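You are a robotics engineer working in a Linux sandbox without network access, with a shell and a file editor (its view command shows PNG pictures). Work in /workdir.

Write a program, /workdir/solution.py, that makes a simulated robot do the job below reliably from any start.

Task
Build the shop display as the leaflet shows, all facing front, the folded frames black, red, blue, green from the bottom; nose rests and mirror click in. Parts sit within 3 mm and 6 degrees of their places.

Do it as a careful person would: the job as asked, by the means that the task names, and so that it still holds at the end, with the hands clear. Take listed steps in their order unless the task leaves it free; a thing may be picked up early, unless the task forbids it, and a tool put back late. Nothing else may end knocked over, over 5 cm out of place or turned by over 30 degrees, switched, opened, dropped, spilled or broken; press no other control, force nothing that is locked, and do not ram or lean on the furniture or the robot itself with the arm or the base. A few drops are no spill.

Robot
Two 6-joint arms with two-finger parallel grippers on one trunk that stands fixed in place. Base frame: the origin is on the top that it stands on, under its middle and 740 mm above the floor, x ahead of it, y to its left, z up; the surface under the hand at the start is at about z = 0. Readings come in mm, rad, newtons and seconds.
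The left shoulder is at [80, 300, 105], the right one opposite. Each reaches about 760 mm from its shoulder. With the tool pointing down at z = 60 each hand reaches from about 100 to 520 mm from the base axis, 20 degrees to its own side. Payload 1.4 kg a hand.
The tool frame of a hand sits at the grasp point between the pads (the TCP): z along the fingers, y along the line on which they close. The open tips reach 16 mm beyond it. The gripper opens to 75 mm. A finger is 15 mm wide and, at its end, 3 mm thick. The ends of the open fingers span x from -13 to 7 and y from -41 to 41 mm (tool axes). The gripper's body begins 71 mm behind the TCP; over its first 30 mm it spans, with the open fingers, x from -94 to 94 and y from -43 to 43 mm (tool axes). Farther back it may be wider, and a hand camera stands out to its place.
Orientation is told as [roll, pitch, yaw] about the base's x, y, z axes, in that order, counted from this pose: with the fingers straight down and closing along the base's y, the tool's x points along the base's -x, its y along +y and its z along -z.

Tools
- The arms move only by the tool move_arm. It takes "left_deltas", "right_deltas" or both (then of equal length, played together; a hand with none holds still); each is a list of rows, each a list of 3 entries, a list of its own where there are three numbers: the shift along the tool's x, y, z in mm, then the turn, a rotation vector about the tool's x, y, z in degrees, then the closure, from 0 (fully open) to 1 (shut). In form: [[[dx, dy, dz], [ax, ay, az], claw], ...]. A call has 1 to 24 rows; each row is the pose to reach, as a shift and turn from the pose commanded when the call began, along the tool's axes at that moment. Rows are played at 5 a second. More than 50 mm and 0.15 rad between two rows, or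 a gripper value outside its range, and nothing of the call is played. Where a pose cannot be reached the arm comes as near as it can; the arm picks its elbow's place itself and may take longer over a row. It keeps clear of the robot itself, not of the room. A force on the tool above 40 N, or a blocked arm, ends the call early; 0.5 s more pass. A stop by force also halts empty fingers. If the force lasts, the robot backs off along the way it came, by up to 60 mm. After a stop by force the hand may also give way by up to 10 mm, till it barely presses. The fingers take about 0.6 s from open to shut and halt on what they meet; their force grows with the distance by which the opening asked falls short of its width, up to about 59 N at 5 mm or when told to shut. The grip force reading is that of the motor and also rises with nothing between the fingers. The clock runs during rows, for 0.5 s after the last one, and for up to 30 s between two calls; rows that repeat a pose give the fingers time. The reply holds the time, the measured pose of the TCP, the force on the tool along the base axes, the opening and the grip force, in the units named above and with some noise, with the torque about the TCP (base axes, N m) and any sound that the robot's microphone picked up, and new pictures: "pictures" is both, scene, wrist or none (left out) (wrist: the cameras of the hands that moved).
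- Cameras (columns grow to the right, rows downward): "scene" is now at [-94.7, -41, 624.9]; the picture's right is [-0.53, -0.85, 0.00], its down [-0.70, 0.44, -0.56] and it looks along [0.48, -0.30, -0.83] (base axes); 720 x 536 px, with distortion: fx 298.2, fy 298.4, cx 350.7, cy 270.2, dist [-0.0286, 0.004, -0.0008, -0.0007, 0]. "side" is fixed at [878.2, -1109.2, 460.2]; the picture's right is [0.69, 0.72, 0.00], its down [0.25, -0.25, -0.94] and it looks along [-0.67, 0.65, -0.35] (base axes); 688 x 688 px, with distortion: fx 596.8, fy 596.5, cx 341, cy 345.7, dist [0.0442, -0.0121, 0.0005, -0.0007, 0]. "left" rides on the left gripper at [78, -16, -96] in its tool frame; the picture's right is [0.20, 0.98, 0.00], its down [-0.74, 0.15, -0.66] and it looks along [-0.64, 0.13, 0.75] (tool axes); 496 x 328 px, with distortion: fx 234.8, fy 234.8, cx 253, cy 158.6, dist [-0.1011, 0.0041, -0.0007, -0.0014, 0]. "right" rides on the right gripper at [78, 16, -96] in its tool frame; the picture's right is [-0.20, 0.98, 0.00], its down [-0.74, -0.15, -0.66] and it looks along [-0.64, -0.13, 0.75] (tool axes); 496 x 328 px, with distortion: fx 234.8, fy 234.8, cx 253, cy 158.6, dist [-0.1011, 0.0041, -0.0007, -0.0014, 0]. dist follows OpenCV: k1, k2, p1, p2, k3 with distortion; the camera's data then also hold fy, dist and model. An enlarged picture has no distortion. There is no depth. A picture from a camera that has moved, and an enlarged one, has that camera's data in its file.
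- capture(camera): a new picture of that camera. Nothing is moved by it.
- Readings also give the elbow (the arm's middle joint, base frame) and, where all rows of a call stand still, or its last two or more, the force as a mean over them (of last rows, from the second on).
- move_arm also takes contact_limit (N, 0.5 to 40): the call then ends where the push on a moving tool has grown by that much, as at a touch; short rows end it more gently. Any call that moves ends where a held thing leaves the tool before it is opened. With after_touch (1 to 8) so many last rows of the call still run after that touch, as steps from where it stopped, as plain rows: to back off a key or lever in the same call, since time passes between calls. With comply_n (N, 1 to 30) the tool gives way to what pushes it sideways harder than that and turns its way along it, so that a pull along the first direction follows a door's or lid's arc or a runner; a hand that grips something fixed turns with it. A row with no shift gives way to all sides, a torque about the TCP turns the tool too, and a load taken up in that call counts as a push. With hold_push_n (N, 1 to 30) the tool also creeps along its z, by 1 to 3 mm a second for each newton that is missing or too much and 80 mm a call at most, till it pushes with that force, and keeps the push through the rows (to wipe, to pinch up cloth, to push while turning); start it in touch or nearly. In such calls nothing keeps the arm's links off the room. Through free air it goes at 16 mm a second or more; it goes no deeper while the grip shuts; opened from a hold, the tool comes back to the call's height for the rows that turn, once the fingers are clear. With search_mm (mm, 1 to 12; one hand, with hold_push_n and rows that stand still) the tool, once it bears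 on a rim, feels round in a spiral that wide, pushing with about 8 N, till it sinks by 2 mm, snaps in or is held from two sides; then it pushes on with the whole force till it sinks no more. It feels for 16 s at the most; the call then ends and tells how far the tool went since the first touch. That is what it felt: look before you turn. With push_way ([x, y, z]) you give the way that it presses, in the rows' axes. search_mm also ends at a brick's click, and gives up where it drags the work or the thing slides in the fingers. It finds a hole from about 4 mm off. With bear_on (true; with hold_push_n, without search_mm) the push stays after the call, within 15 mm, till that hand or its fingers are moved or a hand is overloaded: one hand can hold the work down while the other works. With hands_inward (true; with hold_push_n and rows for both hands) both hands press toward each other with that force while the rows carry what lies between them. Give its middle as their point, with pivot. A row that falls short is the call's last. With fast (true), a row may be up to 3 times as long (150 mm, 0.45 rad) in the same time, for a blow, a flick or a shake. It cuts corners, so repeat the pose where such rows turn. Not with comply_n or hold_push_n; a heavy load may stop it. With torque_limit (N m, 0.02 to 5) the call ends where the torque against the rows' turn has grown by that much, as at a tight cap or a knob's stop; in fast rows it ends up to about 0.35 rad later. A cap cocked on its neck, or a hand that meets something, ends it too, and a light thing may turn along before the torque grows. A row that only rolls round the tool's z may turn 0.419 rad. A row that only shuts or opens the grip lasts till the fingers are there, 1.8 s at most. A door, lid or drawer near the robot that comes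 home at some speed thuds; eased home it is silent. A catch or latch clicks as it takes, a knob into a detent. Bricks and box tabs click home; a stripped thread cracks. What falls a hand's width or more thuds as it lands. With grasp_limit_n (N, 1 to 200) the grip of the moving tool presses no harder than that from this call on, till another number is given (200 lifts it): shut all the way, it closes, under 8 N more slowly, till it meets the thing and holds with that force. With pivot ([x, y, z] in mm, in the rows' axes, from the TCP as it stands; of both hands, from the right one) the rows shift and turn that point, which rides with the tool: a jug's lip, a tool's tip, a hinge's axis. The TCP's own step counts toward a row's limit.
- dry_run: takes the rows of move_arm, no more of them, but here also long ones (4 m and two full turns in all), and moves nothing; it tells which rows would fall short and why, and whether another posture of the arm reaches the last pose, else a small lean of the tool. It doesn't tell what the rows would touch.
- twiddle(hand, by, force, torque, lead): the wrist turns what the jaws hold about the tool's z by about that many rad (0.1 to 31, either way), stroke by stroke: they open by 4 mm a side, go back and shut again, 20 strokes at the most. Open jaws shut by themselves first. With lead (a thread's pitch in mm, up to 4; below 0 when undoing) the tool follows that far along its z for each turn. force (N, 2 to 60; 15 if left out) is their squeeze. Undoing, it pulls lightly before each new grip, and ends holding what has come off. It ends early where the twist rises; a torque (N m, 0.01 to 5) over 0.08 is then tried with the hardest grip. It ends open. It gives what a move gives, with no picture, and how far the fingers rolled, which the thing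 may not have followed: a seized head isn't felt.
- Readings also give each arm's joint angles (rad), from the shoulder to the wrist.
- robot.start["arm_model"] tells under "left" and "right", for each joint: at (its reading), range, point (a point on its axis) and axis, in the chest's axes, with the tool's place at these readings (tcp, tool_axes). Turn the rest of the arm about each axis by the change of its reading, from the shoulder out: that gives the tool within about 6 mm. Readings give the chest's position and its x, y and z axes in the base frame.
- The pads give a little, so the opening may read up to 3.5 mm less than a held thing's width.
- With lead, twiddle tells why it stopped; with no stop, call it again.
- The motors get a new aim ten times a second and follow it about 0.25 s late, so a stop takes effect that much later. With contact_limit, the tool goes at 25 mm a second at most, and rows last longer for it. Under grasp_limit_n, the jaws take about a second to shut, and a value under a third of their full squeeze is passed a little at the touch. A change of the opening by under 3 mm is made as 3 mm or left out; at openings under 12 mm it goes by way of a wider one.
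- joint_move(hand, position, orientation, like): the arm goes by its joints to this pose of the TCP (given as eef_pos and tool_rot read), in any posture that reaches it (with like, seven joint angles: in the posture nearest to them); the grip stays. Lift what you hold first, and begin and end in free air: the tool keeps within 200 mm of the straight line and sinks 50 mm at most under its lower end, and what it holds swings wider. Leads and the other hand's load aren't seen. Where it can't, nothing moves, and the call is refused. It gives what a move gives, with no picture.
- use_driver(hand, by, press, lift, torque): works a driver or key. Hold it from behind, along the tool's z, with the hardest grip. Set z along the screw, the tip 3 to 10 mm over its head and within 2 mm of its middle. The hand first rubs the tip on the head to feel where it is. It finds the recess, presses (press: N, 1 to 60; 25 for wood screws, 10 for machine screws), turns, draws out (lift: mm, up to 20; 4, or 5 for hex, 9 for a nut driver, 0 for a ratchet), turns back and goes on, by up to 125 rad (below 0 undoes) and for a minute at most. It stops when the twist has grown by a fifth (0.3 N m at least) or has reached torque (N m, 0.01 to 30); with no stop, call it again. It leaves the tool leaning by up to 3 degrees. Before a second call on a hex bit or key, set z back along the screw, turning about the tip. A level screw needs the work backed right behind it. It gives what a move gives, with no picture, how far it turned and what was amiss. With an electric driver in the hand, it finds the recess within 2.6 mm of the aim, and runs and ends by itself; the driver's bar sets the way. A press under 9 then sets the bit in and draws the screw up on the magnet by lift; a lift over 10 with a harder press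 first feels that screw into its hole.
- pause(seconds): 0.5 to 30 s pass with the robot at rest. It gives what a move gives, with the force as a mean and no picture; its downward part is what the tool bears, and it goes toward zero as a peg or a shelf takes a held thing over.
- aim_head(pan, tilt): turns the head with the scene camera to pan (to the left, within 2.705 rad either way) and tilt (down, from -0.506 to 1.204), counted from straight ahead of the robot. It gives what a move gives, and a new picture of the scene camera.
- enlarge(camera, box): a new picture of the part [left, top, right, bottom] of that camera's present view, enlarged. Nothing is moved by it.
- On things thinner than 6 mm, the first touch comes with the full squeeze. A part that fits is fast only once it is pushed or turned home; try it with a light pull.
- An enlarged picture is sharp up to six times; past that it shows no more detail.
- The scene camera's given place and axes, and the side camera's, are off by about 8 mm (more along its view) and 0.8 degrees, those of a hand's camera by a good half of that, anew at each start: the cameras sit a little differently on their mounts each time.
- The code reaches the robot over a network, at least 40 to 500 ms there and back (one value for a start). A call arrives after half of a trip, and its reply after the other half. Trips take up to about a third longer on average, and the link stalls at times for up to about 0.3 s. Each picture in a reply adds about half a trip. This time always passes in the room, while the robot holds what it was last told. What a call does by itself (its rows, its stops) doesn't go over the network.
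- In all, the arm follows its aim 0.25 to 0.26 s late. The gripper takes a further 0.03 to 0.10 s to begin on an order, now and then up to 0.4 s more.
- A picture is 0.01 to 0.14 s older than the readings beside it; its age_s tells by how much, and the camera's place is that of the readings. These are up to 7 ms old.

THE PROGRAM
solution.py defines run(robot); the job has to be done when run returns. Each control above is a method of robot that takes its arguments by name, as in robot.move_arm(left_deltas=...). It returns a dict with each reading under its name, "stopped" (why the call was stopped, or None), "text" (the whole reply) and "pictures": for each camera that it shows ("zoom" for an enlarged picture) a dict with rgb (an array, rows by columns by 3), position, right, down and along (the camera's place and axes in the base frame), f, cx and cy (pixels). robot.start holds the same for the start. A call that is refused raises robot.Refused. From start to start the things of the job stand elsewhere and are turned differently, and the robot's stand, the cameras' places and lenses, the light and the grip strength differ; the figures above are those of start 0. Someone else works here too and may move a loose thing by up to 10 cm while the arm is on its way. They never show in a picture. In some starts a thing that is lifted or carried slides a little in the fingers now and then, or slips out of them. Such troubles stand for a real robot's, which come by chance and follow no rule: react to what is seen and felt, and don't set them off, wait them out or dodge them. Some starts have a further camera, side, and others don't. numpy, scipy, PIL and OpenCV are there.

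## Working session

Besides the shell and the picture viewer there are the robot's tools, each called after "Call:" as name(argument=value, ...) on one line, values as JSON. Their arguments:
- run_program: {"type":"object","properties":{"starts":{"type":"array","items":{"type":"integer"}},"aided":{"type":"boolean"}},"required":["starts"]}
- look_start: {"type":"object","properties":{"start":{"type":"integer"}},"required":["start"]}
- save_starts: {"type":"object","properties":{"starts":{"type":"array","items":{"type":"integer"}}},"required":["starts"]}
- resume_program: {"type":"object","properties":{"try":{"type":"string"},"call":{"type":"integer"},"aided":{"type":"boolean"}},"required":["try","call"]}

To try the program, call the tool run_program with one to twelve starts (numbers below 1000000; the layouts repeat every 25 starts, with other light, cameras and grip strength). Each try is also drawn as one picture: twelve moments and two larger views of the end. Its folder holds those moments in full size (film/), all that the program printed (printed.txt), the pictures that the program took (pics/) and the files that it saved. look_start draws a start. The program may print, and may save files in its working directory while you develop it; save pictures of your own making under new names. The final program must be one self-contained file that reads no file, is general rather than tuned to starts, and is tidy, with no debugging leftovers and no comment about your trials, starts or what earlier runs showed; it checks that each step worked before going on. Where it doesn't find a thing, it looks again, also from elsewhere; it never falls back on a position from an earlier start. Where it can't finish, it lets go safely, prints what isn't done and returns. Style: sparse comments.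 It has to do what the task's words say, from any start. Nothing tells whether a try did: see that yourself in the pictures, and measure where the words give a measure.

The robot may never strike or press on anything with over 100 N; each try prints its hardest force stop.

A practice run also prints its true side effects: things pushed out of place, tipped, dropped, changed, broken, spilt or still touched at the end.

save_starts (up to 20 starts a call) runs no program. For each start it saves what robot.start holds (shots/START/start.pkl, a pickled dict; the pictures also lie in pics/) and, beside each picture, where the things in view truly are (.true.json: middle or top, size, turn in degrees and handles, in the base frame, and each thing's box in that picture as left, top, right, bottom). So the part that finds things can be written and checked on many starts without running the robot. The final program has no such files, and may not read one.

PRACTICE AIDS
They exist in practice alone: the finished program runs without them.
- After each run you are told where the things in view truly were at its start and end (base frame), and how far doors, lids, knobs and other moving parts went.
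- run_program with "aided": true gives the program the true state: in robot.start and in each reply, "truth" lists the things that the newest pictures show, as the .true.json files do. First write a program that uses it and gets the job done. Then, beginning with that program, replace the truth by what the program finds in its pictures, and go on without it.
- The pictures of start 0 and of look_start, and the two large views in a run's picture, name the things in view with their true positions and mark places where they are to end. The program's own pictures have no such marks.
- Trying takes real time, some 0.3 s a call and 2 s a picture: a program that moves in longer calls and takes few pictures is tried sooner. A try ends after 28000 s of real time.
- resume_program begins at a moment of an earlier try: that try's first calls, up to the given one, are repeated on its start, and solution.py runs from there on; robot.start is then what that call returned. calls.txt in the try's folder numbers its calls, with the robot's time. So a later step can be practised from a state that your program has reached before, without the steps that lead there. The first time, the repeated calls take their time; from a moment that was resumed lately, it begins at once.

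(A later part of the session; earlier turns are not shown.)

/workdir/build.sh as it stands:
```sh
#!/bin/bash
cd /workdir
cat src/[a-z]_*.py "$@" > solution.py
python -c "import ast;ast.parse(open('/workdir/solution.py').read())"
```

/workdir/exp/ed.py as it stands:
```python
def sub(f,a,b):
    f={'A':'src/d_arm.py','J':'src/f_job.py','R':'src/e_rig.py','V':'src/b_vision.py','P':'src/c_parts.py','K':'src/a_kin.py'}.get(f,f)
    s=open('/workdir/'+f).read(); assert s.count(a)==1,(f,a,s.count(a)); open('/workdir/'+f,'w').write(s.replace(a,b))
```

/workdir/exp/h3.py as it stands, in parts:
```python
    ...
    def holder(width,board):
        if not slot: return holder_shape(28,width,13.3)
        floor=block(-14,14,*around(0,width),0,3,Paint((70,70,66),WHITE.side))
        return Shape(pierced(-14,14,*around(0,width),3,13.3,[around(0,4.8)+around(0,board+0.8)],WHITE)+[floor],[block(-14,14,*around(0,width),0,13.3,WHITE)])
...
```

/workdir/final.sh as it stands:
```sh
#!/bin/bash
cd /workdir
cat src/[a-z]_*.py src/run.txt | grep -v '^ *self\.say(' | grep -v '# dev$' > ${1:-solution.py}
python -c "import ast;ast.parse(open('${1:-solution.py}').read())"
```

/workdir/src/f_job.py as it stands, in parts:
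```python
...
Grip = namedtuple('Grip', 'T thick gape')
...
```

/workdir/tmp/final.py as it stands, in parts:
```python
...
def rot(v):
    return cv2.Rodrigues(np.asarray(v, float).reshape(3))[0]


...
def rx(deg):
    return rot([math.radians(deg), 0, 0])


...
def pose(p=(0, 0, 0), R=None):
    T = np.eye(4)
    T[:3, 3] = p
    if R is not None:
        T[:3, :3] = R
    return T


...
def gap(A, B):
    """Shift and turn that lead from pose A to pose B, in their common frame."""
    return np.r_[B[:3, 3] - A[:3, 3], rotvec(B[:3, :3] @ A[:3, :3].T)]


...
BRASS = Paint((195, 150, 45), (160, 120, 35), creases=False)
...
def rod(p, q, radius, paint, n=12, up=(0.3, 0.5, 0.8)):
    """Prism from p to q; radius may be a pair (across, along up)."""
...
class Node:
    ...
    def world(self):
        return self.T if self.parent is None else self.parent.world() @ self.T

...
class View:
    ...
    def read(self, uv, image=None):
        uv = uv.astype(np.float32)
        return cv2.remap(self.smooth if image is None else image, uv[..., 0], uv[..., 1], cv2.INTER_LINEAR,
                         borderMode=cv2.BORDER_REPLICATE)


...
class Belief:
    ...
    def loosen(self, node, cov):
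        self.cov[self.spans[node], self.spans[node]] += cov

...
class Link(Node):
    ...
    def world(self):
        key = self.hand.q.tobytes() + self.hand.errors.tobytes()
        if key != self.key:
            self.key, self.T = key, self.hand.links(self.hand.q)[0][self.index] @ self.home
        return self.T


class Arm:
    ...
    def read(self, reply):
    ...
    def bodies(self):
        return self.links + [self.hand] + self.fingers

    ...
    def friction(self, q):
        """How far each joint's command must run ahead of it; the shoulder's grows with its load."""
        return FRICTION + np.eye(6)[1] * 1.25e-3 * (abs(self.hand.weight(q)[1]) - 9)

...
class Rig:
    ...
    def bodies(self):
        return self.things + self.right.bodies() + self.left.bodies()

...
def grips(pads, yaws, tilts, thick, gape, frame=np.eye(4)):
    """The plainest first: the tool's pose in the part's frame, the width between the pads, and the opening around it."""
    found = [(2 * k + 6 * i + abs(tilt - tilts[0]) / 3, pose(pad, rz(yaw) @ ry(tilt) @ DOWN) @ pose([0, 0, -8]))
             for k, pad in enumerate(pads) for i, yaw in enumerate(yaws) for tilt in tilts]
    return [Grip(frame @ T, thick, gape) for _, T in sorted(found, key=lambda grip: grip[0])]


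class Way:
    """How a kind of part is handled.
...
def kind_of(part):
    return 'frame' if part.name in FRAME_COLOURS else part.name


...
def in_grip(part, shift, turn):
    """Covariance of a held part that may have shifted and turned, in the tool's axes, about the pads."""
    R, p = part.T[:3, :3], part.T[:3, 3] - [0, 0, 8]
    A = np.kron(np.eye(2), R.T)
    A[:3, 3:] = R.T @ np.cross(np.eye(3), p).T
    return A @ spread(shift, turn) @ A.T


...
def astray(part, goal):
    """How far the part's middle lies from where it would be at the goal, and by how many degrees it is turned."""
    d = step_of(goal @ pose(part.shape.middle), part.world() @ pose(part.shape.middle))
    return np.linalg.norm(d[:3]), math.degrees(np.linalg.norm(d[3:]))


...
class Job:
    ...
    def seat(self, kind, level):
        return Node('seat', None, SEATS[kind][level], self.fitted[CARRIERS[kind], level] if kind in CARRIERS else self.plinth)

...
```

```bash
cd /workdir && sed -n 1,340p src/f_job.py
```

```text
# ---------------------------------------------------------------- how each part is held and fitted

PADS = np.array([[0, 0, 8.0]])
Grip = namedtuple('Grip', 'T thick gape')


def leaned(part, T, degrees):
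    """The part's pose with its front tipped up, and its lowest corner as high as before."""
    R = ry(-degrees)
    return T @ pose([-R[0, 2] * part.shape.middle[2], 0, part.shape.low[2] - (part.shape.hull.corners @ R[2]).min()], R)


def grips(pads, yaws, tilts, thick, gape, frame=np.eye(4)):
    """The plainest first: the tool's pose in the part's frame, the width between the pads, and the opening around it."""
    found = [(2 * k + 6 * i + abs(tilt - tilts[0]) / 3, pose(pad, rz(yaw) @ ry(tilt) @ DOWN) @ pose([0, 0, -8]))
             for k, pad in enumerate(pads) for i, yaw in enumerate(yaws) for tilt in tilts]
    return [Grip(frame @ T, thick, gape) for _, T in sorted(found, key=lambda grip: grip[0])]


class Way:
    """How a kind of part is handled.

    back: how far the fingers reach over it; pull: the lift that frees it from its holder;
    entry: how far above its seat it first can touch; leans: the angles at which it goes in;
    play: how closely it is lined up; proud: how high it may stand once it is in;
    squeeze: the force of the grip; snaps: whether it is to click in.
    """

    def __init__(self, grips, back, pull, entry, leans=(0,), play=0.55, proud=2.8, squeeze=200, snaps=False):
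        self.grips, self.back, self.pull, self.entry = grips, back, pull, entry
        self.leans, self.play, self.proud, self.squeeze, self.snaps = leans, play, proud, squeeze, snaps


WAYS = {
    'panel': Way(grips([(22, 0, 32), (-5, 0, 60)], [0], [0, 8, -8], 8, 26), 42, 26, 12),
    'shelf': Way(grips([(0, y, 10.5) for y in (0, -25, 25, -48, 48, -62)], [90, -90], [0, -10, 10, -20, 20, -28], 44, 55),
                 16, 16, 10.2, (0, 3, 6)),
    'rest': Way(grips([(0, 0, 16.5)], [90, -90], [0, -10, 10, -20], 11, 22) + grips([(-1, 0, 11)], [0], [-25, -35], 20, 31),
                18, 14, 5, play=0.35, snaps=True),
    'plate': Way(grips([(0, 0, 29), (0, 25, 29)], [-90, 90], [0, -10, 10, -20, -30], 4, 16), 22, 20, 12),
    'header': Way(grips([(0, 75, 55), (0, 86, 48)], [-90], [-65, -55, -75], 4, 20), 24, 26, 22),
    'mirror': Way(grips([(0, 8, 12), (0, 2, 22)], [-90], [-55, -50, -60], 7.4, 22, MIRROR_DISC), 25, 18, 12,
                  play=0.7, proud=6, snaps=True),
    'frame': Way(grips([(-6, y, 35) for y in (-48, 48, -58, 58)], [-90], [-15, -25, -5, -35, -45], 12.5, 23), 18, 12, 7, (0, 3, 6), squeeze=10),
}
HEADER_FROM_ABOVE = grips([(0, y, 60) for y in (-60, -45, -30, -15)], [90], [0, -10, -20], 4, 20)
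ASTRIDE = Grip(pose([2, 0, 18.6], ry(-12) @ DOWN) @ pose([-5, 0, -16]), 8, 22)
GLIDE = np.array([1, 1, 0, 0, 0, 170])
OFFSETS = pixel_grid((-3, -3), (3.1, 3.1), 0.25)
HANDOVER = pose([320, -55, 90], rz(15))
SEATS = {
    'panel': [pose([-11.5, MIDDLE + side * PANEL_Y, 0]) for side in (1, -1)],
    'shelf': [pose([93.6 - RUN * level, MIDDLE, 16 + RISE * level]) for level in range(4)],
    'rest': [pose([12, 0, SLAB])] * 4,
    'plate': [pose([132, MIDDLE, -12])],
    'header': [pose([-127.5, MIDDLE, 139])],
    'mirror': [pose([-90, 100, 0])],
    'frame': [pose()] * 4,
}
REGRIPPED = ('shelf', 'rest', 'frame')
CARRIERS = {'rest': 'shelf', 'frame': 'rest'}
SPOTS = {'shelf': [(x, -55, yaw) for yaw in (0, 40) for x in (235, 205, 265)],
         'frame': [(x, y, 90) for x in (215, 245) for y in range(-130, 41, 17)]}
LOOKOUTS = [(300, -680), (380, -20), (210, -690), (380, -660), (300, -320), (220, -60)]
PARKED = {'right': np.array([-1.0, 0, 1.5, 1.4, 1.57, 0]), 'left': np.array([-0.4, 0, 1.5, 1.4, 1.57, 0])}


def kind_of(part):
    return 'frame' if part.name in FRAME_COLOURS else part.name


def way_of(part):
    return WAYS[kind_of(part)]


def kit(name):
    """New bodies for a thing, or for a holder with what it holds."""
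    root = Node(name, None if name in KITS else SHAPES[name])
    return [Node(part, SHAPES[part], pose(place), root) for part, *place in KITS.get(name, [])] or [root]


def in_grip(part, shift, turn):
    """Covariance of a held part that may have shifted and turned, in the tool's axes, about the pads."""
    R, p = part.T[:3, :3], part.T[:3, 3] - [0, 0, 8]
    A = np.kron(np.eye(2), R.T)
    A[:3, 3:] = R.T @ np.cross(np.eye(3), p).T
    return A @ spread(shift, turn) @ A.T


def feet(part):
    corners = part.shape.hull.corners
    return corners[corners[:, 2] < part.shape.low[2] + 2.1]


def misfit(part, goal):
    """How far the part's feet lie from where they would be at the goal: the most sideways, and the mean height."""
    d = apply(part.world(), feet(part)) - apply(goal, feet(part))
    return np.linalg.norm(d[:, :2], axis=1).max(), d[:, 2].mean()


def astray(part, goal):
    """How far the part's middle lies from where it would be at the goal, and by how many degrees it is turned."""
    d = step_of(goal @ pose(part.shape.middle), part.world() @ pose(part.shape.middle))
    return np.linalg.norm(d[:3]), math.degrees(np.linalg.norm(d[3:]))


# ---------------------------------------------------------------- the job

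class Job:
    def __init__(self, robot):
        self.rig = Rig(robot)
        self.belief, self.things = self.rig.belief, self.rig.things
        self.right, self.left = self.rig.arms
        self.fitted, self.clicked, self.tries = {}, set(), Counter()
        self.unseen, self.missing = [], []
        self.origins, self.targets, self.spare, self.rated = {}, {}, {}, {}
        self.tried, self.failed = None, Counter()

    @property
    def mishaps(self):
        return Trouble, self.rig.robot.Refused, ValueError, LookupError, cv2.error

    @property
    def plinth(self):
        return self.loose('plinth')[0]

    def loose(self, name):
        return [thing for thing in self.things if thing.name == name and thing not in self.fitted.values()]

    def seat(self, kind, level):
        return Node('seat', None, SEATS[kind][level], self.fitted[CARRIERS[kind], level] if kind in CARRIERS else self.plinth)

    def other(self, arm):
        return self.left if arm is self.right else self.right

    def park(self, arm):
        if np.abs(arm.q - PARKED[arm.side]).max() > 0.1:
            arm.travel(PARKED[arm.side])

    # ------------------------------------------------------------ finding things

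    def hover(self, place):
        """Brings the right hand's camera over a place; tells whether there was room for that."""
        arm = self.right
        away = unit((place - arm.chain.point[0]) * [1, 1, 0])
        R = rz(math.degrees(math.atan2(away[1], away[0]))) @ ry(-10) @ DOWN
        tall_things_known = all(len(bodies) < 3 for bodies, _ in self.missing)
        self.park(self.left)
        for height in (150, 200, 250) if tall_things_known else (250,):
            q = arm.hand.joints(pose(place - 0.36 * height * away + UP * height, R))[0]
            with contextlib.suppress(Trouble):
                if arm.room(q, self.rig.obstacles(arm)) > 15:
                    arm.travel(q)
                    return True
        return False

    def vantages(self, first):
        """Views of the bench: as the arms stand, then with the right arm here and there."""
        yield self.rig.survey()
        for place in np.array([*first, *LOOKOUTS]) @ np.eye(2, 3):
            if self.hover(place):
                self.rig.call('pause', seconds=0.5)
                yield [self.rig.picture(self.right.camera, place + 130 * np.vstack([np.eye(2, 3), -np.eye(2, 3)]))] + self.rig.survey()

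    def explore(self):
        """Finds what is missing, anywhere on the bench."""
        upset = []
        for k, views in enumerate(self.vantages([place for _, place in self.missing if place])):
            for bodies, place in list(self.missing):
                stray = place and not bodies[0].parent
                as_laid_out = not stray and self.rig.find(bodies, views, False)
                if as_laid_out or (stray or k > 2) and self.rig.find(bodies, views, True):
                    self.say('note', 'found', k, bodies[0].name, bodies[0].world()[:3, 3], heading(bodies[0].world())) if k or place else 0
                    self.missing.remove((bodies, place))
                    self.things += bodies
                    upset += [] if as_laid_out else bodies[:1]
                    for body in bodies[1:]:
                        self.belief.reset(body, spread([0.4, 0.4, 0.3], 0.4))
            if not self.missing:
                break
        for body in upset:
            self.hover(body.world()[:3, 3])
            self.confirm(self.right, body)
        if self.missing:
            raise Trouble('could not find: ' + ', '.join(bodies[0].name for bodies, _ in self.missing))

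    def seek(self, part):
        """Looks from elsewhere at a part that was not seen in its place; if it is not there, it counts as missing, maybe with its holder."""
        group = [thing for thing in self.things if thing.line()[-1] is part.line()[-1]]
        if part.parent:
            self.hover(part.world()[:3, 3])
            if self.confirm(self.right, part):
                return
            if self.rig.look(self.right, group[0]).share(*group) > 0.4:
                group = [part]
                part.attach(None)
        self.things[:] = [thing for thing in self.things if thing not in group]
        self.missing.append((group, tuple(part.world()[:2, 3])))

    def glance(self, arm, target, yaw=0, tilt=0):
        """Looks down on things well known, which tells the arm's errors."""
        q = arm.hand.joints(pose(np.r_[target[:2], 150], rz(yaw) @ ry(tilt) @ DOWN))[0]
        if arm.room(q, self.rig.obstacles(arm)) < ROOM:
            self.park(self.other(arm))
        arm.travel(q)
        arm.settle(arm.q)
        self.rig.learn([self.rig.picture(arm.camera)], self.things)

    def confirm(self, arm, part):
        """Checks that the part is where it is thought to be, or near there."""
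        held, node = isinstance(part.parent, Hand), part if part in self.belief.spans else part.parent
        for wide in (False, True):
            if held:
                self.belief.loosen(part, in_grip(part, [6, 0.5, 6], [1.5, 8, 1.5]) if wide else in_grip(part, [0.4, 0.1, 0.4], [0.2, 0.5, 0.2]))
            elif wide:
                self.belief.loosen(node, spread([8, 8, 5], [4, 4, 6]) if node.parent else spread([8, 8, 0.5], [1, 1, 6]))
            if self.rig.look(arm, part).firmness(part) > 0.45:
                return True
        self.belief.reset(node, in_grip(part, [1.5, 0.3, 1.5], [0.5, 2, 0.5]) if held else spread(1, 1))
        return False

    # ------------------------------------------------------------ choosing grips

    def rate(self, arm, part, grip, T, lift, floor=0):
        """Room, up to 7, that a grip leaves with the part at T: lifted, set down, and let go. It stops at the floor."""
        obstacles = self.rig.obstacles(arm, [part] + self.right.bodies() + self.left.bodies())
        merit, q = 7, None
        for at, back, width in ((raised(T, lift), 0, grip.thick), (T, 0, grip.gape), (T, way_of(part).back, grip.gape)):
            q, miss = arm.hand.joints(backed(at @ grip.T, back), q)
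            merit = min(merit, 0.5 * arm.slack(q), 20 * (q[2] - 0.5), 7.5 - miss if back else 120 * arm.chain.margin(q) + 0.5 - 10 * miss)
            if merit > floor:
                outline = arm.outline(q, width)
                merit = min(merit, distance(outline[:4], obstacles + [(part.shape, at)], 8), 4 * distance(outline[4:], obstacles, 8) + 2)
            if merit <= floor:
                break
        return merit

    def rate_seat(self, arm, part, grip, T):
        """The like room at a seat, and the lean of the part that gives it."""
        way, key = way_of(part), (arm, len(self.things), grip.T.tobytes(), T.tobytes())
        if key not in self.rated:
            best = 0, 0
            for lean in way.leans:
                if best[0] < 7 - lean / 3:
                    best = max(best, (self.rate(arm, part, grip, leaned(part, T, lean), way.entry + 2.5, best[0]) - lean / 3, lean))
            if way.snaps and best[0]:
                best = min(best[0], 2 + arm.strength(arm.hand.joints(T @ grip.T)[0], T[:3, 3]) / 8), 0
            self.rated[key] = best
        return self.rated[key]

    def choose(self, arm, part, start, end, options=None):
        """The room and the grip with which the part is best taken at one pose and set at another; failed grips count less."""
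        way, best = way_of(part), (0.5, None)
        for grip in options or way.grips:
            trust = 0.7 ** self.failed[part, grip.T.tobytes()]
            floor = (best[0] + 0.3) / trust
            merit = self.rate_seat(arm, part, grip, end)[0] if floor < 7 else 0
            if merit > floor:
                merit = min(merit, self.rate(arm, part, grip, start, way.pull, floor))
            if merit > floor:
                best = merit * trust, grip
        return best

    def spots(self, part):
        """Free places where the part may be set down for a while."""
        def free(spot):
            holder = next((thing for thing in self.things if spot.parent and thing.parent is spot.parent), None)
            others = [(thing.shape, raised(thing.world(), 20)) for thing in self.things if thing not in (part, holder)]
            return distance([(part.shape, raised(spot.world(), 20))], others, 14) > 13

        spots = [Node('spot', None, pose([x, y, 0], rz(yaw))) for x, y, yaw in SPOTS.get(kind_of(part), [])]
        return list(filter(free, spots + [spot for taken, spot in self.origins.items() if taken.name == part.name]))

    def detour(self, part, rating, floor):
        """The room, hand, grip and spot for moving the part to where the rating is better than the floor."""
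        best = floor, None, None, None
        for spot in self.spots(part):
            there = rating(spot.world()) if best[0] < 5 else 0
            for arm in self.rig.arms:
                if there > best[0] + 0.3:
                    merit, grip = self.choose(arm, part, part.world(), spot.world())
                    best = max(best, (min(merit, there), arm, grip, spot), key=lambda plan: plan[0])
        return best

    # ------------------------------------------------------------ handling

    def approach(self, arm, part, grip, distance):
        """Lines the hand up at a distance from the part, and slides it on."""
        arm.travel(arm.reached([backed(part.world() @ grip.T, distance + more) for more in (22, 12, 5)]))
        arm.settle(arm.q)
        for back, tolerance in ((distance, 2), (0, 1)):
            if not self.confirm(arm, part):
                self.unseen += [] if isinstance(part.parent, Hand) else [part]
                raise Trouble(f'the {part.name} is not where it was seen')
            goal = backed(part.world() @ grip.T, back)
            arm.slide(backed(goal, 1.5))
            arm.trim(goal, goal[:3, 2], PADS, tolerance)

    def grasp(self, arm, part, grip):
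        """Closes the hand on the part."""
        if not grip:
            raise Trouble(f'no grip reaches the {part.name}')
        way, self.tried = way_of(part), (part, grip.T.tobytes())
        if arm.opening > grip.gape + 4:
            arm.grip(grip.gape)
        arm.width = grip.gape
        self.approach(arm, part, grip, way.back)
        self.say('grasp', part.name, step_of(part.world() @ grip.T, arm.hand.T))
        arm.grip(0, way.squeeze)
        self.say('closed', arm.opening)
        if not max(grip.thick - 4.5, 0.4 * grip.thick) < arm.opening < grip.thick + 4:
            arm.grip(grip.gape)
            arm.slide(backed(arm.hand.T, way.back))
            raise Trouble(f'the fingers missed the {part.name}')
        off = step_of(part.world() @ grip.T, arm.hand.T) * [1, 0, 1, 0, 1, 0]
        if not isinstance(part.parent, Hand):
            self.origins[part] = Node('spot', None, part.T, part.parent)
        part.parent, part.T, arm.load, arm.hold = arm.hand, inv(moved(grip.T, off)), part, grip
        self.belief.reset(part, in_grip(part, [0.8, 0.4, 0.8], [1, 1.2, 1]))

    def pick(self, arm, part, grip):
        self.park(self.other(arm))
        self.grasp(arm, part, grip)
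        arm.slide(raised(arm.hand.T, way_of(part).pull), 2.5)
        if not self.confirm(arm, part) and not arm.holds():
            raise Trouble(f'the {part.name} did not come along')
        self.say('held', step_of(inv(grip.T), part.T))

    def release(self, arm):
        """Lets go of the load and draws the fingers back."""
        back, arm.load = way_of(arm.load).back, None
        arm.grip(arm.hold.thick)
        arm.grip(arm.hold.gape)
        arm.slide(backed(arm.hand.T, back))

    def leave(self, arm, seat):
        """Leaves the load in its seat and sees where it has come to rest."""
        part = arm.load
```

```bash
cd /workdir && sed -n 340,680p src/f_job.py
```

```text
        part = arm.load
        part.parent, part.T = seat.parent, seat.T.copy()
        self.belief.reset(part, spread(1.5, 1.5))
        self.release(arm)
        if part not in self.clicked and not self.confirm(arm, part):
            self.unseen.append(part)
            raise Trouble(f'the {part.name} is not where it was put')
        self.say('seated', part.name, step_of(seat.T, part.T), 1.0, self.rig.heard)

    def insert(self, arm, seat):
        """Lines the load up over its seat and lowers it in; where it lands on the rim, the next try goes beside that."""
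        part, way = arm.load, way_of(arm.load)
        self.targets[part] = seat
        lean = self.rate_seat(arm, part, arm.hold._replace(T=inv(part.T)), seat.world())[1]
        rim, lowest = (0, -1.5) if not seat.parent else (0, 0.5) if kind_of(part) == 'frame' else (way.entry, -1.5)
        odds = np.exp(-(OFFSETS ** 2).sum(-1) / 2)

        def goal(height):
            return raised(leaned(part, seat.world(), lean), height)

        def look():
            before = inv(seat.world()) @ part.world()
            if seat.parent:
                self.belief.loosen(seat.line()[-1], spread([0.2, 0.2, 0], [0, 0, 0.08]))
            self.confirm(arm, part)
            if not arm.holds():
                raise Trouble(f'the {part.name} has slipped out of the fingers')
            group = [thing for thing in self.things if thing.line()[-1] is seat.line()[-1]]
            if group and self.rig.latest.share(*group) < 0.4:
                self.unseen.append(group[0])
                raise Trouble(f'the {group[0].name} is not where it was seen')
            return misfit(part, seat.world() @ before)[0]

        def poised(offset):
            """The tool's pose from which a dip brings the part to its seat, and the angle of a dip by one millimetre."""
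            q = arm.hand.joints(pose(np.r_[offset, 0]) @ goal(max(rim - 1, 0)) @ inv(part.T), arm.q)[0]
            heights = [apply(arm.hand.links(q - np.eye(6)[1] * angle)[1] @ part.T, feet(part))[:, 2] for angle in (0, 0.01)]
            angle = 0.01 / (heights[1] - heights[0]).mean()
            return arm.hand.links(q - np.eye(6)[1] * angle * 4.5)[1], angle

        if seat.parent and kind_of(part) in REGRIPPED and arm.hand.joints(goal(0) @ inv(part.T))[1] > 2:
            raise Trouble(f'the {part.name} is held so that its seat is out of reach')
        arm.travel(arm.reached([goal(way.entry + more) @ inv(part.T) for more in (12, 8, 5)]))
        arm.settle(arm.q, 1.7)
        look()
        arm.slide(raised(poised(np.zeros(2))[0], 1))
        for attempt in range(9):
            offset = OFFSETS[np.unravel_index(cv2.blur(odds, (5, 5)).argmax(), odds.shape)] * (rim > 0)
            for tolerance in (1, 0.7, 0.7) if seat.parent else ():
                arm.trim(poised(offset)[0], -UP, apply(part.T, feet(part)), tolerance, dipping=True)
                if look() < 0.7:
                    break
            T, angle = poised(offset)
            arm.trim(T, -UP, apply(part.T, feet(part)), way.play if seat.parent else 1.5, dipping=True)
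            self.say('hover', lean, offset, step_of(T, arm.hand.T), self.belief.doubt(part, seat))
            arm.dip(angle * misfit(part, goal(max(rim - 3, lowest)))[1])
            landed = (apply(part.world(), feet(part)) - apply(goal(0), feet(part))).mean(0)
            self.say('dipped', landed - UP * rim, arm.force)
            if not rim and landed[2] < way.proud and (not seat.parent or misfit(part, goal(0))[0] < 1 + 0.25 * attempt):
                return
            if rim and landed[2] < rim - 1.2:
                if part.name == 'header':
                    rim = 0  # it can slide along its slots, so it is lined up anew just above their floor
                    arm.slide(raised(poised(np.zeros(2))[0], 1), 1.5)
                    continue
                arm.slide(goal(-1) @ inv(part.T), 1.5)
                self.say('lowered', step_of(goal(0), part.world()), arm.force)
                if misfit(part, goal(0))[1] < way.proud:
                    return
            odds[np.abs(OFFSETS - landed[:2]).max(-1) < 0.65] *= 0.3
            if misfit(part, goal(rim))[1] < -3:
                arm.slide(raised(arm.hand.T, -misfit(part, goal(rim))[1]))
            arm.dip(-angle * 4)
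        raise Trouble(f'the {part.name} does not go in')

    def press(self, arm, part):
        """Pushes the part down, each time harder, till it is heard to snap in."""
        point = part.world()[:3, 3]
        most = arm.strength(arm.q, point)
        for force in *range(14, most, 6), most, most:
            if 'snap' not in self.rig.heard:
                arm.push(force, point)
                self.say('press', force, arm.hand.T[:3, 3], arm.force, self.rig.heard)
        if 'snap' in self.rig.heard:
            self.clicked.add(part)

    def tamp(self, arm, part):
        """Presses a rest home with the fingertips astride its top, in a posture that can push harder than a grip."""
        self.say('note', 'tamp')
        arm.grip(ASTRIDE.thick)
        self.approach(arm, part, ASTRIDE, 8)
        self.press(arm, part)
        arm.grip(ASTRIDE.gape)
        arm.slide(backed(arm.hand.T, 18))

    def make_room(self, arm, seat):
        """Tugs the plinth along, by the panel just set into it, if the top shelf would come too near the shoulder."""
        base, force = self.plinth.parent, 15
        home, yaw = base.T[:3, 3].copy(), heading(base.T)
        if home[0] - home[1] + 4 * yaw > 630 and home[1] - 4 * yaw < -320:
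            return
        shift = np.array([max(302 - home[0], 0), min(-343 - home[1], 0), 0])
        goal, hold = pose(home + shift * min(1, 37 / max(np.linalg.norm(shift), 1)), rz(2)), inv(base.T) @ arm.hand.T
        arm.load.parent, arm.load.T = seat.parent, seat.T.copy()
        self.belief.reset(arm.load, spread(0.5, 0.5))
        for _ in range(30):
            rest, before = gap(base.T, goal) * GLIDE, arm.hand.T
            if np.linalg.norm(rest) < 9 or force > 40:
                break
            pull = force * unit(rest) * GLIDE
            arm.tug(base.T @ hold, pull[:3], pull[5] + np.cross(base.T[:3, 3] - before[:3, 3], pull[:3])[2])
            base.T = nudge(base.T, gap(before, arm.hand.T) * [1, 1, 0, 0, 0, 0])
            self.belief.loosen(base, spread([3, 3, 0], [0, 0, 1.5]))
            self.rig.look(arm, self.plinth)
            gone = np.linalg.norm(rest - gap(base.T, goal) * GLIDE)
            self.say('haul', force, 'gone', gone, base.T[:3, 3], heading(base.T), step_of(arm.load.world() @ arm.hold.T, arm.hand.T), self.rig.heard)
            force += np.clip(0.35 * (7 - gone), -5, 2.5)

    def set_down(self, arm, spot=None):
        """Puts the load on a spot; without one, on the free spot that is reached best."""
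        part, grip = arm.load, arm.hold._replace(T=inv(arm.load.T))
        spot = spot or max(self.spots(part), key=lambda spot: self.rate_seat(arm, part, grip, spot.world())[0], default=None)
        if not spot:
            raise Trouble(f'there is no place to put the {part.name}')
        self.insert(arm, spot)
        self.leave(arm, spot)

    def shift(self, part, rating, floor):
        """Moves the part to a spot with a better rating, if there is one."""
        merit, arm, grip, spot = self.detour(part, rating, floor)
        if arm:
            self.say('relay', merit, spot.world()[:3, 3], heading(spot.world()))
            self.pick(arm, part, grip)
            self.set_down(arm, spot)

    def fetch(self, arm, parts, seat):
        """Picks the first of the parts for which there is room; if need be, one is moved to a better place first."""
        def rating(part, T):
            return self.choose(arm, part, T, seat.world())[0]

        merits = []
        while len(merits) < len(parts) and max(merits, default=0) < 5:
            merits.append(rating(parts[len(merits)], parts[len(merits)].world()))
        part = parts[int(np.argmax(merits))]
        self.say('plan', part.name, max(merits), part.world()[:3, 3])
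        if max(merits) < 4 and part.name in ('shelf', 'rest'):
            self.shift(part, lambda T: rating(part, T), max(merits) + 1)
        self.pick(arm, part, self.choose(arm, part, part.world(), seat.world())[1])

    def hand_over(self, part, seat):
        """The right hand takes the header from its holder and gives it to the left one, which alone reaches its seat."""
        if not self.right.load:
            self.pick(self.right, part, self.choose(self.right, part, part.world(), HANDOVER, HEADER_FROM_ABOVE)[1])
        self.park(self.left)
        self.right.travel(self.right.hand.joints(HANDOVER @ inv(part.T))[0])
        self.right.settle(self.right.q)
        self.grasp(self.left, part, self.choose(self.left, part, part.world(), seat.world())[1])
        self.release(self.right)

    def queue(self, kind, level):
        """The loose parts for a seat, the farthest first, but for the one that is best kept for the top seat."""
        parts = sorted(self.loose(FRAME_COLOURS[level] if kind == 'frame' else kind), key=lambda part: -part.world()[0, 3])
        if kind not in ('shelf', 'rest'):
            return parts
        if kind not in self.spare:
            top = self.seat(kind, 3).world()
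            self.spare[kind] = max(parts[::-1], key=lambda part: self.choose(self.right, part, part.world(), top)[0])
        others = [part for part in parts if part is not self.spare[kind]]
        return others if others and (kind == 'shelf' or level) else sorted(parts, key=lambda part: part not in others)

    def sits(self, part, seat):
        """Whether the part is home; after every placing that was not, a little more is let pass."""
        shift, turn = astray(part, seat.world())
        if way_of(part).snaps:
            return part in self.clicked
        return shift < 1.5 + 0.4 * self.tries[part] and turn < 3 + self.tries[part]

    # ------------------------------------------------------------ the leaflet's steps

    def expect(self, *names):
        self.missing += [(kit(name), None) for name in names]

    def calibrate(self):
        shelves = np.mean([shelf.world()[:3, 3] for shelf in self.loose('shelf')], 0)
        self.glance(self.left, self.loose('strip')[0].world()[:3, 3] + [30, 40, 0], -40)
        self.glance(self.left, shelves + [0, 60, 0], -95, -25)
        self.park(self.left)
        self.glance(self.right, shelves)
        self.glance(self.right, apply(self.plinth.world(), [-20, 0, 0]), 40)

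    def install(self, kind, level):
        """Fits a part to a seat. One that is there already but does not sit well is taken out and fitted anew."""
        arm, seat = self.left if kind in ('header', 'mirror') else self.right, self.seat(kind, level)
        there = [part for part in self.things if kind_of(part) == kind and part.parent is seat.parent and astray(part, seat.world())[0] < 25]
        if not (there and self.sits(there[0], seat)):
            if kind == 'header' and not there and not arm.load:
                self.hand_over(self.loose(kind)[0], seat)
            if not arm.load:
                self.fetch(arm, there or self.queue(kind, level), seat)
            self.park(self.other(arm))
            there, self.rig.heard = [arm.load], ''
            self.insert(arm, seat)
            if WAYS[kind].snaps:
                self.press(arm, arm.load)
            if (kind, level) == ('panel', 1):
                with contextlib.suppress(Trouble):
                    self.make_room(arm, seat)
            self.tries[arm.load] += 1
            self.leave(arm, seat)
            for _ in range(3):
                if kind == 'rest' and there[0] not in self.clicked:
                    self.tamp(arm, there[0])
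        if not self.sits(there[0], seat):
            raise Trouble(f'the {there[0].name} does not sit well')
        self.fitted[kind, level] = there[0]
        self.belief.reset(there[0], spread(0.3, 0.3))

    def stage(self, level):
        """Brings a frame that the header would put out of reach to the free bench on the other side."""
        part, seat = self.loose(FRAME_COLOURS[level])[0], self.seat('frame', level).world()

        def rating(T):
            self.things += [Node(name, SHAPES[name], SEATS[name][0], self.plinth) for name in ('header', 'mirror')]
            merit = self.choose(self.right, part, T, seat)[0]
            del self.things[-2:]
            return merit

        merit = rating(part.world())
        self.say('later', part.name, merit)
        if merit < 6:
            self.shift(part, rating, merit + 0.7)

    def inspect(self, kind, level):
        part, seat = self.fitted[kind, level], self.seat(kind, level)
        self.belief.loosen(part, spread([0.7, 2.5, 0.7], 0.7))
        seen = self.confirm(self.right, part)
        shift, turn = astray(part, seat.world())
        self.say('inspected', part.name, seen, shift, turn)
        if not (seen and (shift < 2.1 and turn < 5 or self.sits(part, seat))):
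            del self.fitted[kind, level]
            self.unseen += [] if seen else [part]
            raise Trouble(f'the {part.name} has shifted')

    def review(self):
        """Looks again at the parts that later work can shift, after fitting anew those that it has shifted."""
        places = [('header', 0)] + [('frame', level) for level in range(4)]
        for place in places:
            if place not in self.fitted:
                self.install(*place)
        self.hover(apply(self.plinth.world(), [20, MIDDLE, 110]))
        for place in places:
            self.inspect(*place)

    def steps(self):
        def all_of(kind):
            return [('install', kind, level) for level in range(len(SEATS[kind]))]

        return [('expect', 'strip', 'plinth', 'rack', 'header', 'plate', *['shelf'] * 4), ('calibrate',),
                *all_of('panel'), *all_of('shelf'), *all_of('rest'), ('expect', *FRAME_COLOURS),
                *all_of('plate'), *[('stage', level) for level in range(4)],
                *all_of('header'), *all_of('mirror'), *all_of('frame'), ('review',)]

    # ------------------------------------------------------------ when things go wrong

    def withdraw(self, arm):
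        """Gets the hand clear of what it was at. A load that is gone is first sought in the seat or holder under the hand."""
        part = arm.load
        if part and (part.parent is not arm.hand or not arm.holds()):
            if part.parent is arm.hand:
                places = [self.origins[part], self.targets.get(part, self.origins[part])]
                under = min(places, key=lambda place: astray(part, place.world())[0])
                if astray(part, under.world())[0] < 90:
                    part.parent, part.T = under.parent, under.T.copy()
                else:
                    part.parent, part.T = None, pose(part.world()[:3, 3] * [1, 1, 0])
                self.belief.reset(part, spread(1.5, 1.5))
                self.unseen.append(part)
            self.release(arm)
        if arm.room(arm.q, self.rig.obstacles(arm)) < 8:
            with contextlib.suppress(Trouble):
                arm.slide(raised(arm.hand.T, 20) if arm.load else backed(arm.hand.T, 20))

    def recover(self):
        self.rated.clear()
        self.failed[self.tried] += 1
        self.tried = None
        self.rig.call('pause', seconds=1)
        for arm in self.right, self.left:
            self.withdraw(arm)
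        for arm in self.rig.arms:
            if arm.load and kind_of(arm.load) in REGRIPPED:
                self.set_down(arm)
        while self.unseen:
            self.seek(self.unseen[0])
            del self.unseen[0]

    def attempt(self, name, *arguments):
        """Does a step, anew after every trouble; tells whether it came off."""
        failures = 0
        while failures < 7:
            try:
                if failures:
                    self.recover()
                if self.missing:
                    self.explore()
                getattr(self, name)(*arguments)
                return True
            except self.mishaps as trouble:
                self.say('trouble', trouble)
                print(f'trouble: {trouble}')
                failures += 4 if self.missing else 1
        return False

    def lay_down(self, arm):
        """Lowers the load onto whatever is under it, and lets go."""
        for _ in range(10):
            room = distance([arm.load.placed()], self.rig.obstacles(arm), 40)
            if room > 1:
                with contextlib.suppress(Trouble):
                    arm.slide(raised(arm.hand.T, -room))
        arm.load.attach(None)
        self.release(arm)

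    def finish(self):
        """Puts down what is still held, takes the hands away and tells what is not done."""
        for arm in self.left, self.right:
            for action in self.withdraw, self.set_down, self.lay_down, self.park:
                with contextlib.suppress(*self.mishaps):
                    if arm.load or action in (self.withdraw, self.park):
                        action(arm)
        undone = [f'{kind} {level + 1}' for kind in SEATS for level in range(len(SEATS[kind])) if (kind, level) not in self.fitted]
        print('not done: ' + ', '.join(undone) if undone else 'the display is built')
```

```bash
cd /workdir/exp && python - <<'E'
from ed import sub
sub('J', "ASTRIDE = Grip(pose([2, 0, 18.6]", "ASTRIDE = Grip(pose([1.1, 0, 18.6]")
E
cd /workdir; grep -n "rx(" src/*.py exp/dev.py | head; grep -n "\.force\b" src/*.py exp/dev.py; awk 'length>140{print FILENAME":"FNR": "length}' src/*.py; cat exp/dev.py; cat exp/chk.py
```

```text
src/a_kin.py:29:def rx(deg):
src/d_arm.py:121:        self.opening, self.force = reply[self.side + '_opening'], np.array(reply[self.side + '_wrist_force'])
src/f_job.py:397:            self.say('dipped', landed - UP * rim, arm.force)
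src/f_job.py:406:                self.say('lowered', step_of(goal(0), part.world()), arm.force)
src/f_job.py:422:                self.say('press', force, arm.hand.T[:3, 3], arm.force, self.rig.heard)
src/c_parts.py:58: 151
src/d_arm.py:254: 142
src/e_rig.py:98: 141
src/e_rig.py:210: 141
src/f_job.py:46: 144
src/f_job.py:190: 141
src/f_job.py:216: 144
src/f_job.py:455: 149
src/f_job.py:533: 141


import pickle, time, os, sys
np.set_printoptions(precision=2, suppress=True, linewidth=200)

class Logged:
    """Development wrapper: records calls, readings and pictures."""
    def __init__(self, robot):
        self._r = robot
        self.start = robot.start
        self.Refused = robot.Refused
        self.f = open('log.pkl', 'wb')
        self.tag = ''
        self.n = 0
        self._save('start', {}, robot.start)
    def _save(self, name, kw, r):
        d = {k: v for k, v in r.items() if k != 'pictures'}
        d['pictures'] = {c: dict(p, rgb=cv2.imencode('.png', p['rgb'])[1]) for c, p in (r.get('pictures') or {}).items()}
        if self.f.tell() > 30e6: self.f = open('log.pkl.%04d' % self.n, 'wb')
        pickle.dump(dict(n=self.n, name=name, kw=kw, r=d, tag=self.tag, t=time.time()), self.f)
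        self.f.flush()
    def note(self, name, **kw):
        pickle.dump(dict(n=self.n, name=name, kw=kw, r={'pictures': {}}, tag=self.tag, t=time.time()), self.f)
        self.f.flush()
    def __getattr__(self, name):
        fn = getattr(self._r, name)
        def call(**kw):
            r = fn(**kw)
            self.n += 1
            self._save(name, kw, r)
            return r
        return call


import json
def fmt(w):
    if isinstance(w, np.ndarray) and w.shape == (6,): return '[%.1f %.1f %.1f | %.1f %.1f %.1f]' % (*w[:3], *np.degrees(w[3:]))
    if isinstance(w, (float, np.floating)): return '%.2f' % w
    return str(w)
LOG = {}
def say(*words):
    r = LOG['robot']
    with open('say.txt', 'a') as f: f.write('%d %s\n' % (r.n, ' '.join(map(fmt, words))))
def _say(self, *w):
    if w[0] == 'trouble' and not isinstance(w[1], Trouble):
        import traceback
        say(traceback.format_exc())
    say(*w)
Job.say = _say

def doubt(self, body, other, point=(0, 0, 0)):
    """Standard deviations, along the base axes, of a point of the body relative to the other body."""
    p = apply(body.world(), point)
    nodes = [n for n in self.spans if (n in body.line()) != (n in other.line())]
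    blocks = []
    for node in nodes:
        W = node.world()
        blocks.append(np.c_[W[:3, :3], np.cross(W[:3, :3].T, p - W[:3, 3]).T] * (1 if node in body.line() else -1))
    J = np.hstack(blocks) @ self.link(nodes)
    return np.sqrt(np.diag(J @ self.cov @ J.T))

Belief.doubt = doubt
_confirm = Job.confirm
def confirm(self, arm, part):
    ok = _confirm(self, arm, part)
    if not ok and 'robot' in LOG: say('lost sight', part.name)
    return ok
Job.confirm = confirm
_learn = Rig.learn
_picture = Rig.picture
def picture(self, *a, **k):
    v = _picture(self, *a, **k)
    v.n = LOG['robot'].n if 'robot' in LOG else 0
    return v
Rig.picture = picture
_play = Arm.play
def play(self, aims, **o):
    try: _play(self, aims, **o)
    finally:
        if 'robot' in LOG: LOG['robot'].note('aims', side=self.side, aims=np.array(aims), q=self.q, sag=self.sag, drag=self.drag.copy(), by=sys._getframe(1).f_code.co_name, goal=sys._getframe(1).f_locals.get('q'))
Arm.play = play
def learn(self, views, shown, focus=None):
    if 'robot' in LOG:
        with open('state_%04d.pkl' % LOG['robot'].n, 'wb') as f: self.focus = focus; Saver(f).dump((self, views, shown))
    t = time.process_time()
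    fit = _learn(self, views, shown, focus)
    if 'robot' in LOG:
        say('  look %.1fs' % (time.process_time() - t), ' '.join('%s:%d/%d' % (b.name[:6], 100 * fit.firmness(b), fit.laid(b)) for b in fit.support if fit.laid(b) > 10))
        ims = []
        for v in views:
            im = v.rgb.copy()
            for m in fit.marks:
                if m.view is v:
                    for p, g in zip(v.project(apply(m.body.world(), m.local()))[0], getattr(m, 'good', [1] * len(m.edge))):
                        cv2.circle(im, tuple(np.round(p * 16).astype(int).tolist()), 12, (0, 255, 255) if g else (255, 0, 255), -1, cv2.LINE_AA, 4)
            ims.append(cv2.resize(im, (int(im.shape[1] * 480 / im.shape[0]), 480), interpolation=cv2.INTER_CUBIC))
        cv2.imwrite('look_%04d.jpg' % LOG['robot'].n, np.hstack(ims)[:, :, ::-1])
    return fit
Rig.learn = learn

class Saver(pickle.Pickler):
    def persistent_id(self, o):
        if isinstance(o, type) and globals().get(o.__name__) is o: return 'class', o.__name__
        if isinstance(o, Logged): return 'robot', ''
        if isinstance(o, Fit): return 'big', ''
        if isinstance(o, np.ndarray) and o.ndim == 3 and o.shape[0] > 200 and o.shape[1] > 200 and o.shape[2] == 3: return 'big', ''
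        if isinstance(o, Shape):
            for k, s in SHAPES.items():
                if s is o: return 'shape', k
class Loader(pickle.Unpickler):
    def persistent_load(self, p):
        return {'class': lambda: globals()[p[1]], 'robot': lambda: LOG.get('robot'), 'shape': lambda: SHAPES[p[1]], 'big': lambda: None}[p[0]]()

def run(robot):
    import traceback
    cfg = json.load(open('/workdir/dev.json'))
    robot = LOG['robot'] = Logged(robot)
    if cfg.get('from') and robot.start.get('clock', 1) > 0:
        job, first, robot.n = Loader(open(cfg['from'], 'rb')).load()
        if cfg.get('patch'): exec(cfg['patch'])
    else:
        job, first = Job(robot), 0
    try:
        for k, step in list(enumerate(job.steps()))[first:cfg.get('stop', 99)] + [(None, None)]:
            k = cfg.get('stop', 99) if k is None else k
            with open('ckpt_%02d_call%d.pkl' % (k, robot.n), 'wb') as f: Saver(f).dump((job, k, robot.n))
            if step is None: break
            say('==', k, *step)
            exec(cfg.get('hooks', {}).get(str(k), ''))
            if not job.attempt(*step):
                say('note', 'GAVE UP'); print('gave up'); break
        if cfg.get('stop', 99) == 99: job.finish()
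    except Exception:
        say(traceback.format_exc())
        print('failed')
    with open('end.pkl', 'wb') as f: Saver(f).dump((job, None, robot.n))
"""Reads 'truly, at the end' lines on stdin; prints each part's offset from its seat in the plinth's axes."""
import sys,re,numpy as np
def check(things):
    p,pyaw=[(m,t) for n,m,t in things if 'plinth' in n][0]
    lv=[(93.6-58*k,-15,22+30*k+20) for k in range(4)]
    seats={'panel':[(-11.5,68,95),(-11.5,-98,95)],'shelf':lv,'header':[(-127.5,-15,194)],'plate':[(132,-15,25.5)],
           'rest':[(x+12,y,z+6) for x,y,z in lv],'frame':[(x+7.7,y,z+dz) for (x,y,z),dz in zip(lv,(21,20,23,21))]}
    sh=sorted([m for n,m,t in things if 'shelf' in n],key=lambda m:m[2])
    yaw=np.radians(pyaw-90)
    if len(sh)==4 and sh[0][2]>30:
        y2=np.arctan2(*np.polyfit(range(4),-np.array(sh)[:,1::-1],1)[0]); yaw=np.clip(y2,yaw-0.009,yaw+0.009)
    R=np.array([[np.cos(yaw),-np.sin(yaw),0],[np.sin(yaw),np.cos(yaw),0],[0,0,1]])
    out=[]
    for n,m,t in things:
        k=next((k for k in seats if k in n),None)
        if not k: continue
        l=R.T@(np.array(m)-[p[0],p[1],0]); d=min((l-s for s in seats[k]),key=np.linalg.norm)
        out.append((np.linalg.norm(d),k,d,t-pyaw))
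    return out
if __name__=='__main__':
  for line in sys.stdin:
    things=[(n.strip(),eval(m),float(t)) for n,m,t in re.findall(r'([a-z ]+) middle (\[.*?\]), turned (-?[\d.]+)',line)]
    if not things: continue
    out=check(things)
    print(line.split()[0],len(out),'parts; worst:',' '.join('%s %.1f[%.1f %.1f %.1f]'%(k,e,*d) for e,k,d,t in sorted(out,key=lambda o:-o[0])[:3]),'turn',max(abs(o[3]) for o in out))
```

```bash
cd /workdir/exp && python - <<'E'
from ed import sub
sub('K', '''def rx(deg):
    return rot([math.radians(deg), 0, 0])


''', '')
sub('A', '''        self.opening, self.force = reply[self.side + '_opening'], np.array(reply[self.side + '_wrist_force'])
''', '''        self.opening = reply[self.side + '_opening']
        self.force = np.array(reply[self.side + '_wrist_force'])  # dev
''')
sub('P', '''    stand = [rod([0, 0, 0.8], [0, 0, 4.5], 8.75, shaded, 16), rod([0, 0, 4.5], [0, 0, 4.9], 8.95, bright, 40), rod([0, 0, 0], [0, 0, 128], 3.8, BRASS)]
''', '''    stand = [rod([0, 0, 0.8], [0, 0, 4.5], 8.75, shaded, 16), rod([0, 0, 4.5], [0, 0, 4.9], 8.95, bright, 40),
             rod([0, 0, 0], [0, 0, 128], 3.8, BRASS)]
''')
sub('A', '''        aims = [q + self.friction(q) * [1, 1, -1, 1, 1, 1] * a * (-1) ** k for k, a in enumerate(np.linspace(size, 0.9, n)) for _ in range(2)]
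''', '''        swing = self.friction(q) * [1, 1, -1, 1, 1, 1]
        aims = [q + swing * a * (-1) ** k for k, a in enumerate(np.linspace(size, 0.9, n)) for _ in range(2)]
''')
sub('R', '''        on, off = (k[np.linspace(0, len(k) - 1, 80).astype(int)] for k in map(np.flatnonzero, (own, cv2.dilate(own, np.ones((5, 5))) > own)))
''', '''        halo = cv2.dilate(own, np.ones((5, 5))) > own
        on, off = (k[np.linspace(0, len(k) - 1, 80).astype(int)] for k in map(np.flatnonzero, (own, halo)))
''')
sub('R', '''        clear &= all(np.linalg.norm(gap(thing.world(), bodies[0].world())[:2]) > 25 for thing in self.things if thing.name == bodies[0].name)
''', '''        twins = [thing for thing in self.things if thing.name == bodies[0].name]
        clear &= all(np.linalg.norm(gap(twin.world(), bodies[0].world())[:2]) > 25 for twin in twins)
''')
sub('J', '''    'frame': Way(grips([(-6, y, 35) for y in (-48, 48, -58, 58)], [-90], [-15, -25, -5, -35, -45], 12.5, 23), 18, 12, 7, (0, 3, 6), squeeze=10),
''', '''    'frame': Way(grips([(-6, y, 35) for y in (-48, 48, -58, 58)], [-90], [-15, -25, -5, -35, -45], 12.5, 23),
                 18, 12, 7, (0, 3, 6), squeeze=10),
''')
sub('J', '''        """Looks from elsewhere at a part that was not seen in its place; if it is not there, it counts as missing, maybe with its holder."""
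''', '''        """Looks from elsewhere at a part that was not seen in its place; if it is not there, it or its holder counts as missing."""
''')
sub('J', '''                self.belief.loosen(part, in_grip(part, [6, 0.5, 6], [1.5, 8, 1.5]) if wide else in_grip(part, [0.4, 0.1, 0.4], [0.2, 0.5, 0.2]))
''', '''                shift, turn = ([6, 0.5, 6], [1.5, 8, 1.5]) if wide else ([0.4, 0.1, 0.4], [0.2, 0.5, 0.2])
                self.belief.loosen(part, in_grip(part, shift, turn))
''')
sub('J', '''        there = [part for part in self.things if kind_of(part) == kind and part.parent is seat.parent and astray(part, seat.world())[0] < 25]
''', '''        there = [part for part in self.things
                 if kind_of(part) == kind and part.parent is seat.parent and astray(part, seat.world())[0] < 25]
''')
E
cd /workdir; grep -rn "rx(" exp/*.py | head -3; ./final.sh tmp/final.py; awk 'length>140{print FILENAME":"FNR": "length}' tmp/final.py; wc tmp/final.py; ./build.sh exp/dev.py; cp -r src old/src_040; cat dev.json
python - <<'E'
import ast,re
s=open('/workdir/tmp/final.py').read()
t=ast.parse(s)
names=set()
for n in ast.walk(t):
    if isinstance(n,(ast.FunctionDef,ast.ClassDef)): names.add(n.name)
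    if isinstance(n,ast.Name) and isinstance(n.ctx,ast.Store): names.add(n.id)
    if isinstance(n,ast.Attribute) and isinstance(n.ctx,ast.Store): names.add(n.attr)
    if isinstance(n,ast.arg): names.add(n.arg)
for n in sorted(names):
    if len(re.findall(r'\b'+n+r'\b',s))<2: print('once',n)
E
```

```text
exp/e2.py:16:                  ([300,-324,190], ry(-15)), ([300,-324,190], rx(25)), ([300,-324,190], rx(-25)), ([260,-324,160], rz(0)), ([250,-324,100], ry(15)), ([300,-324,70], ry(20))):
exp/p2.py:29:            print('  y%4d'%y,' | '.join(''.join(merit(job,arm,part,T,pose((0,y,10.5),rx(t)@rz(yaw)@DOWN)@pose([0,0,-8]),lift) for t in tilts) for yaw in yaws))
  2087  12712 102098 tmp/final.py
{"stop":99}
```

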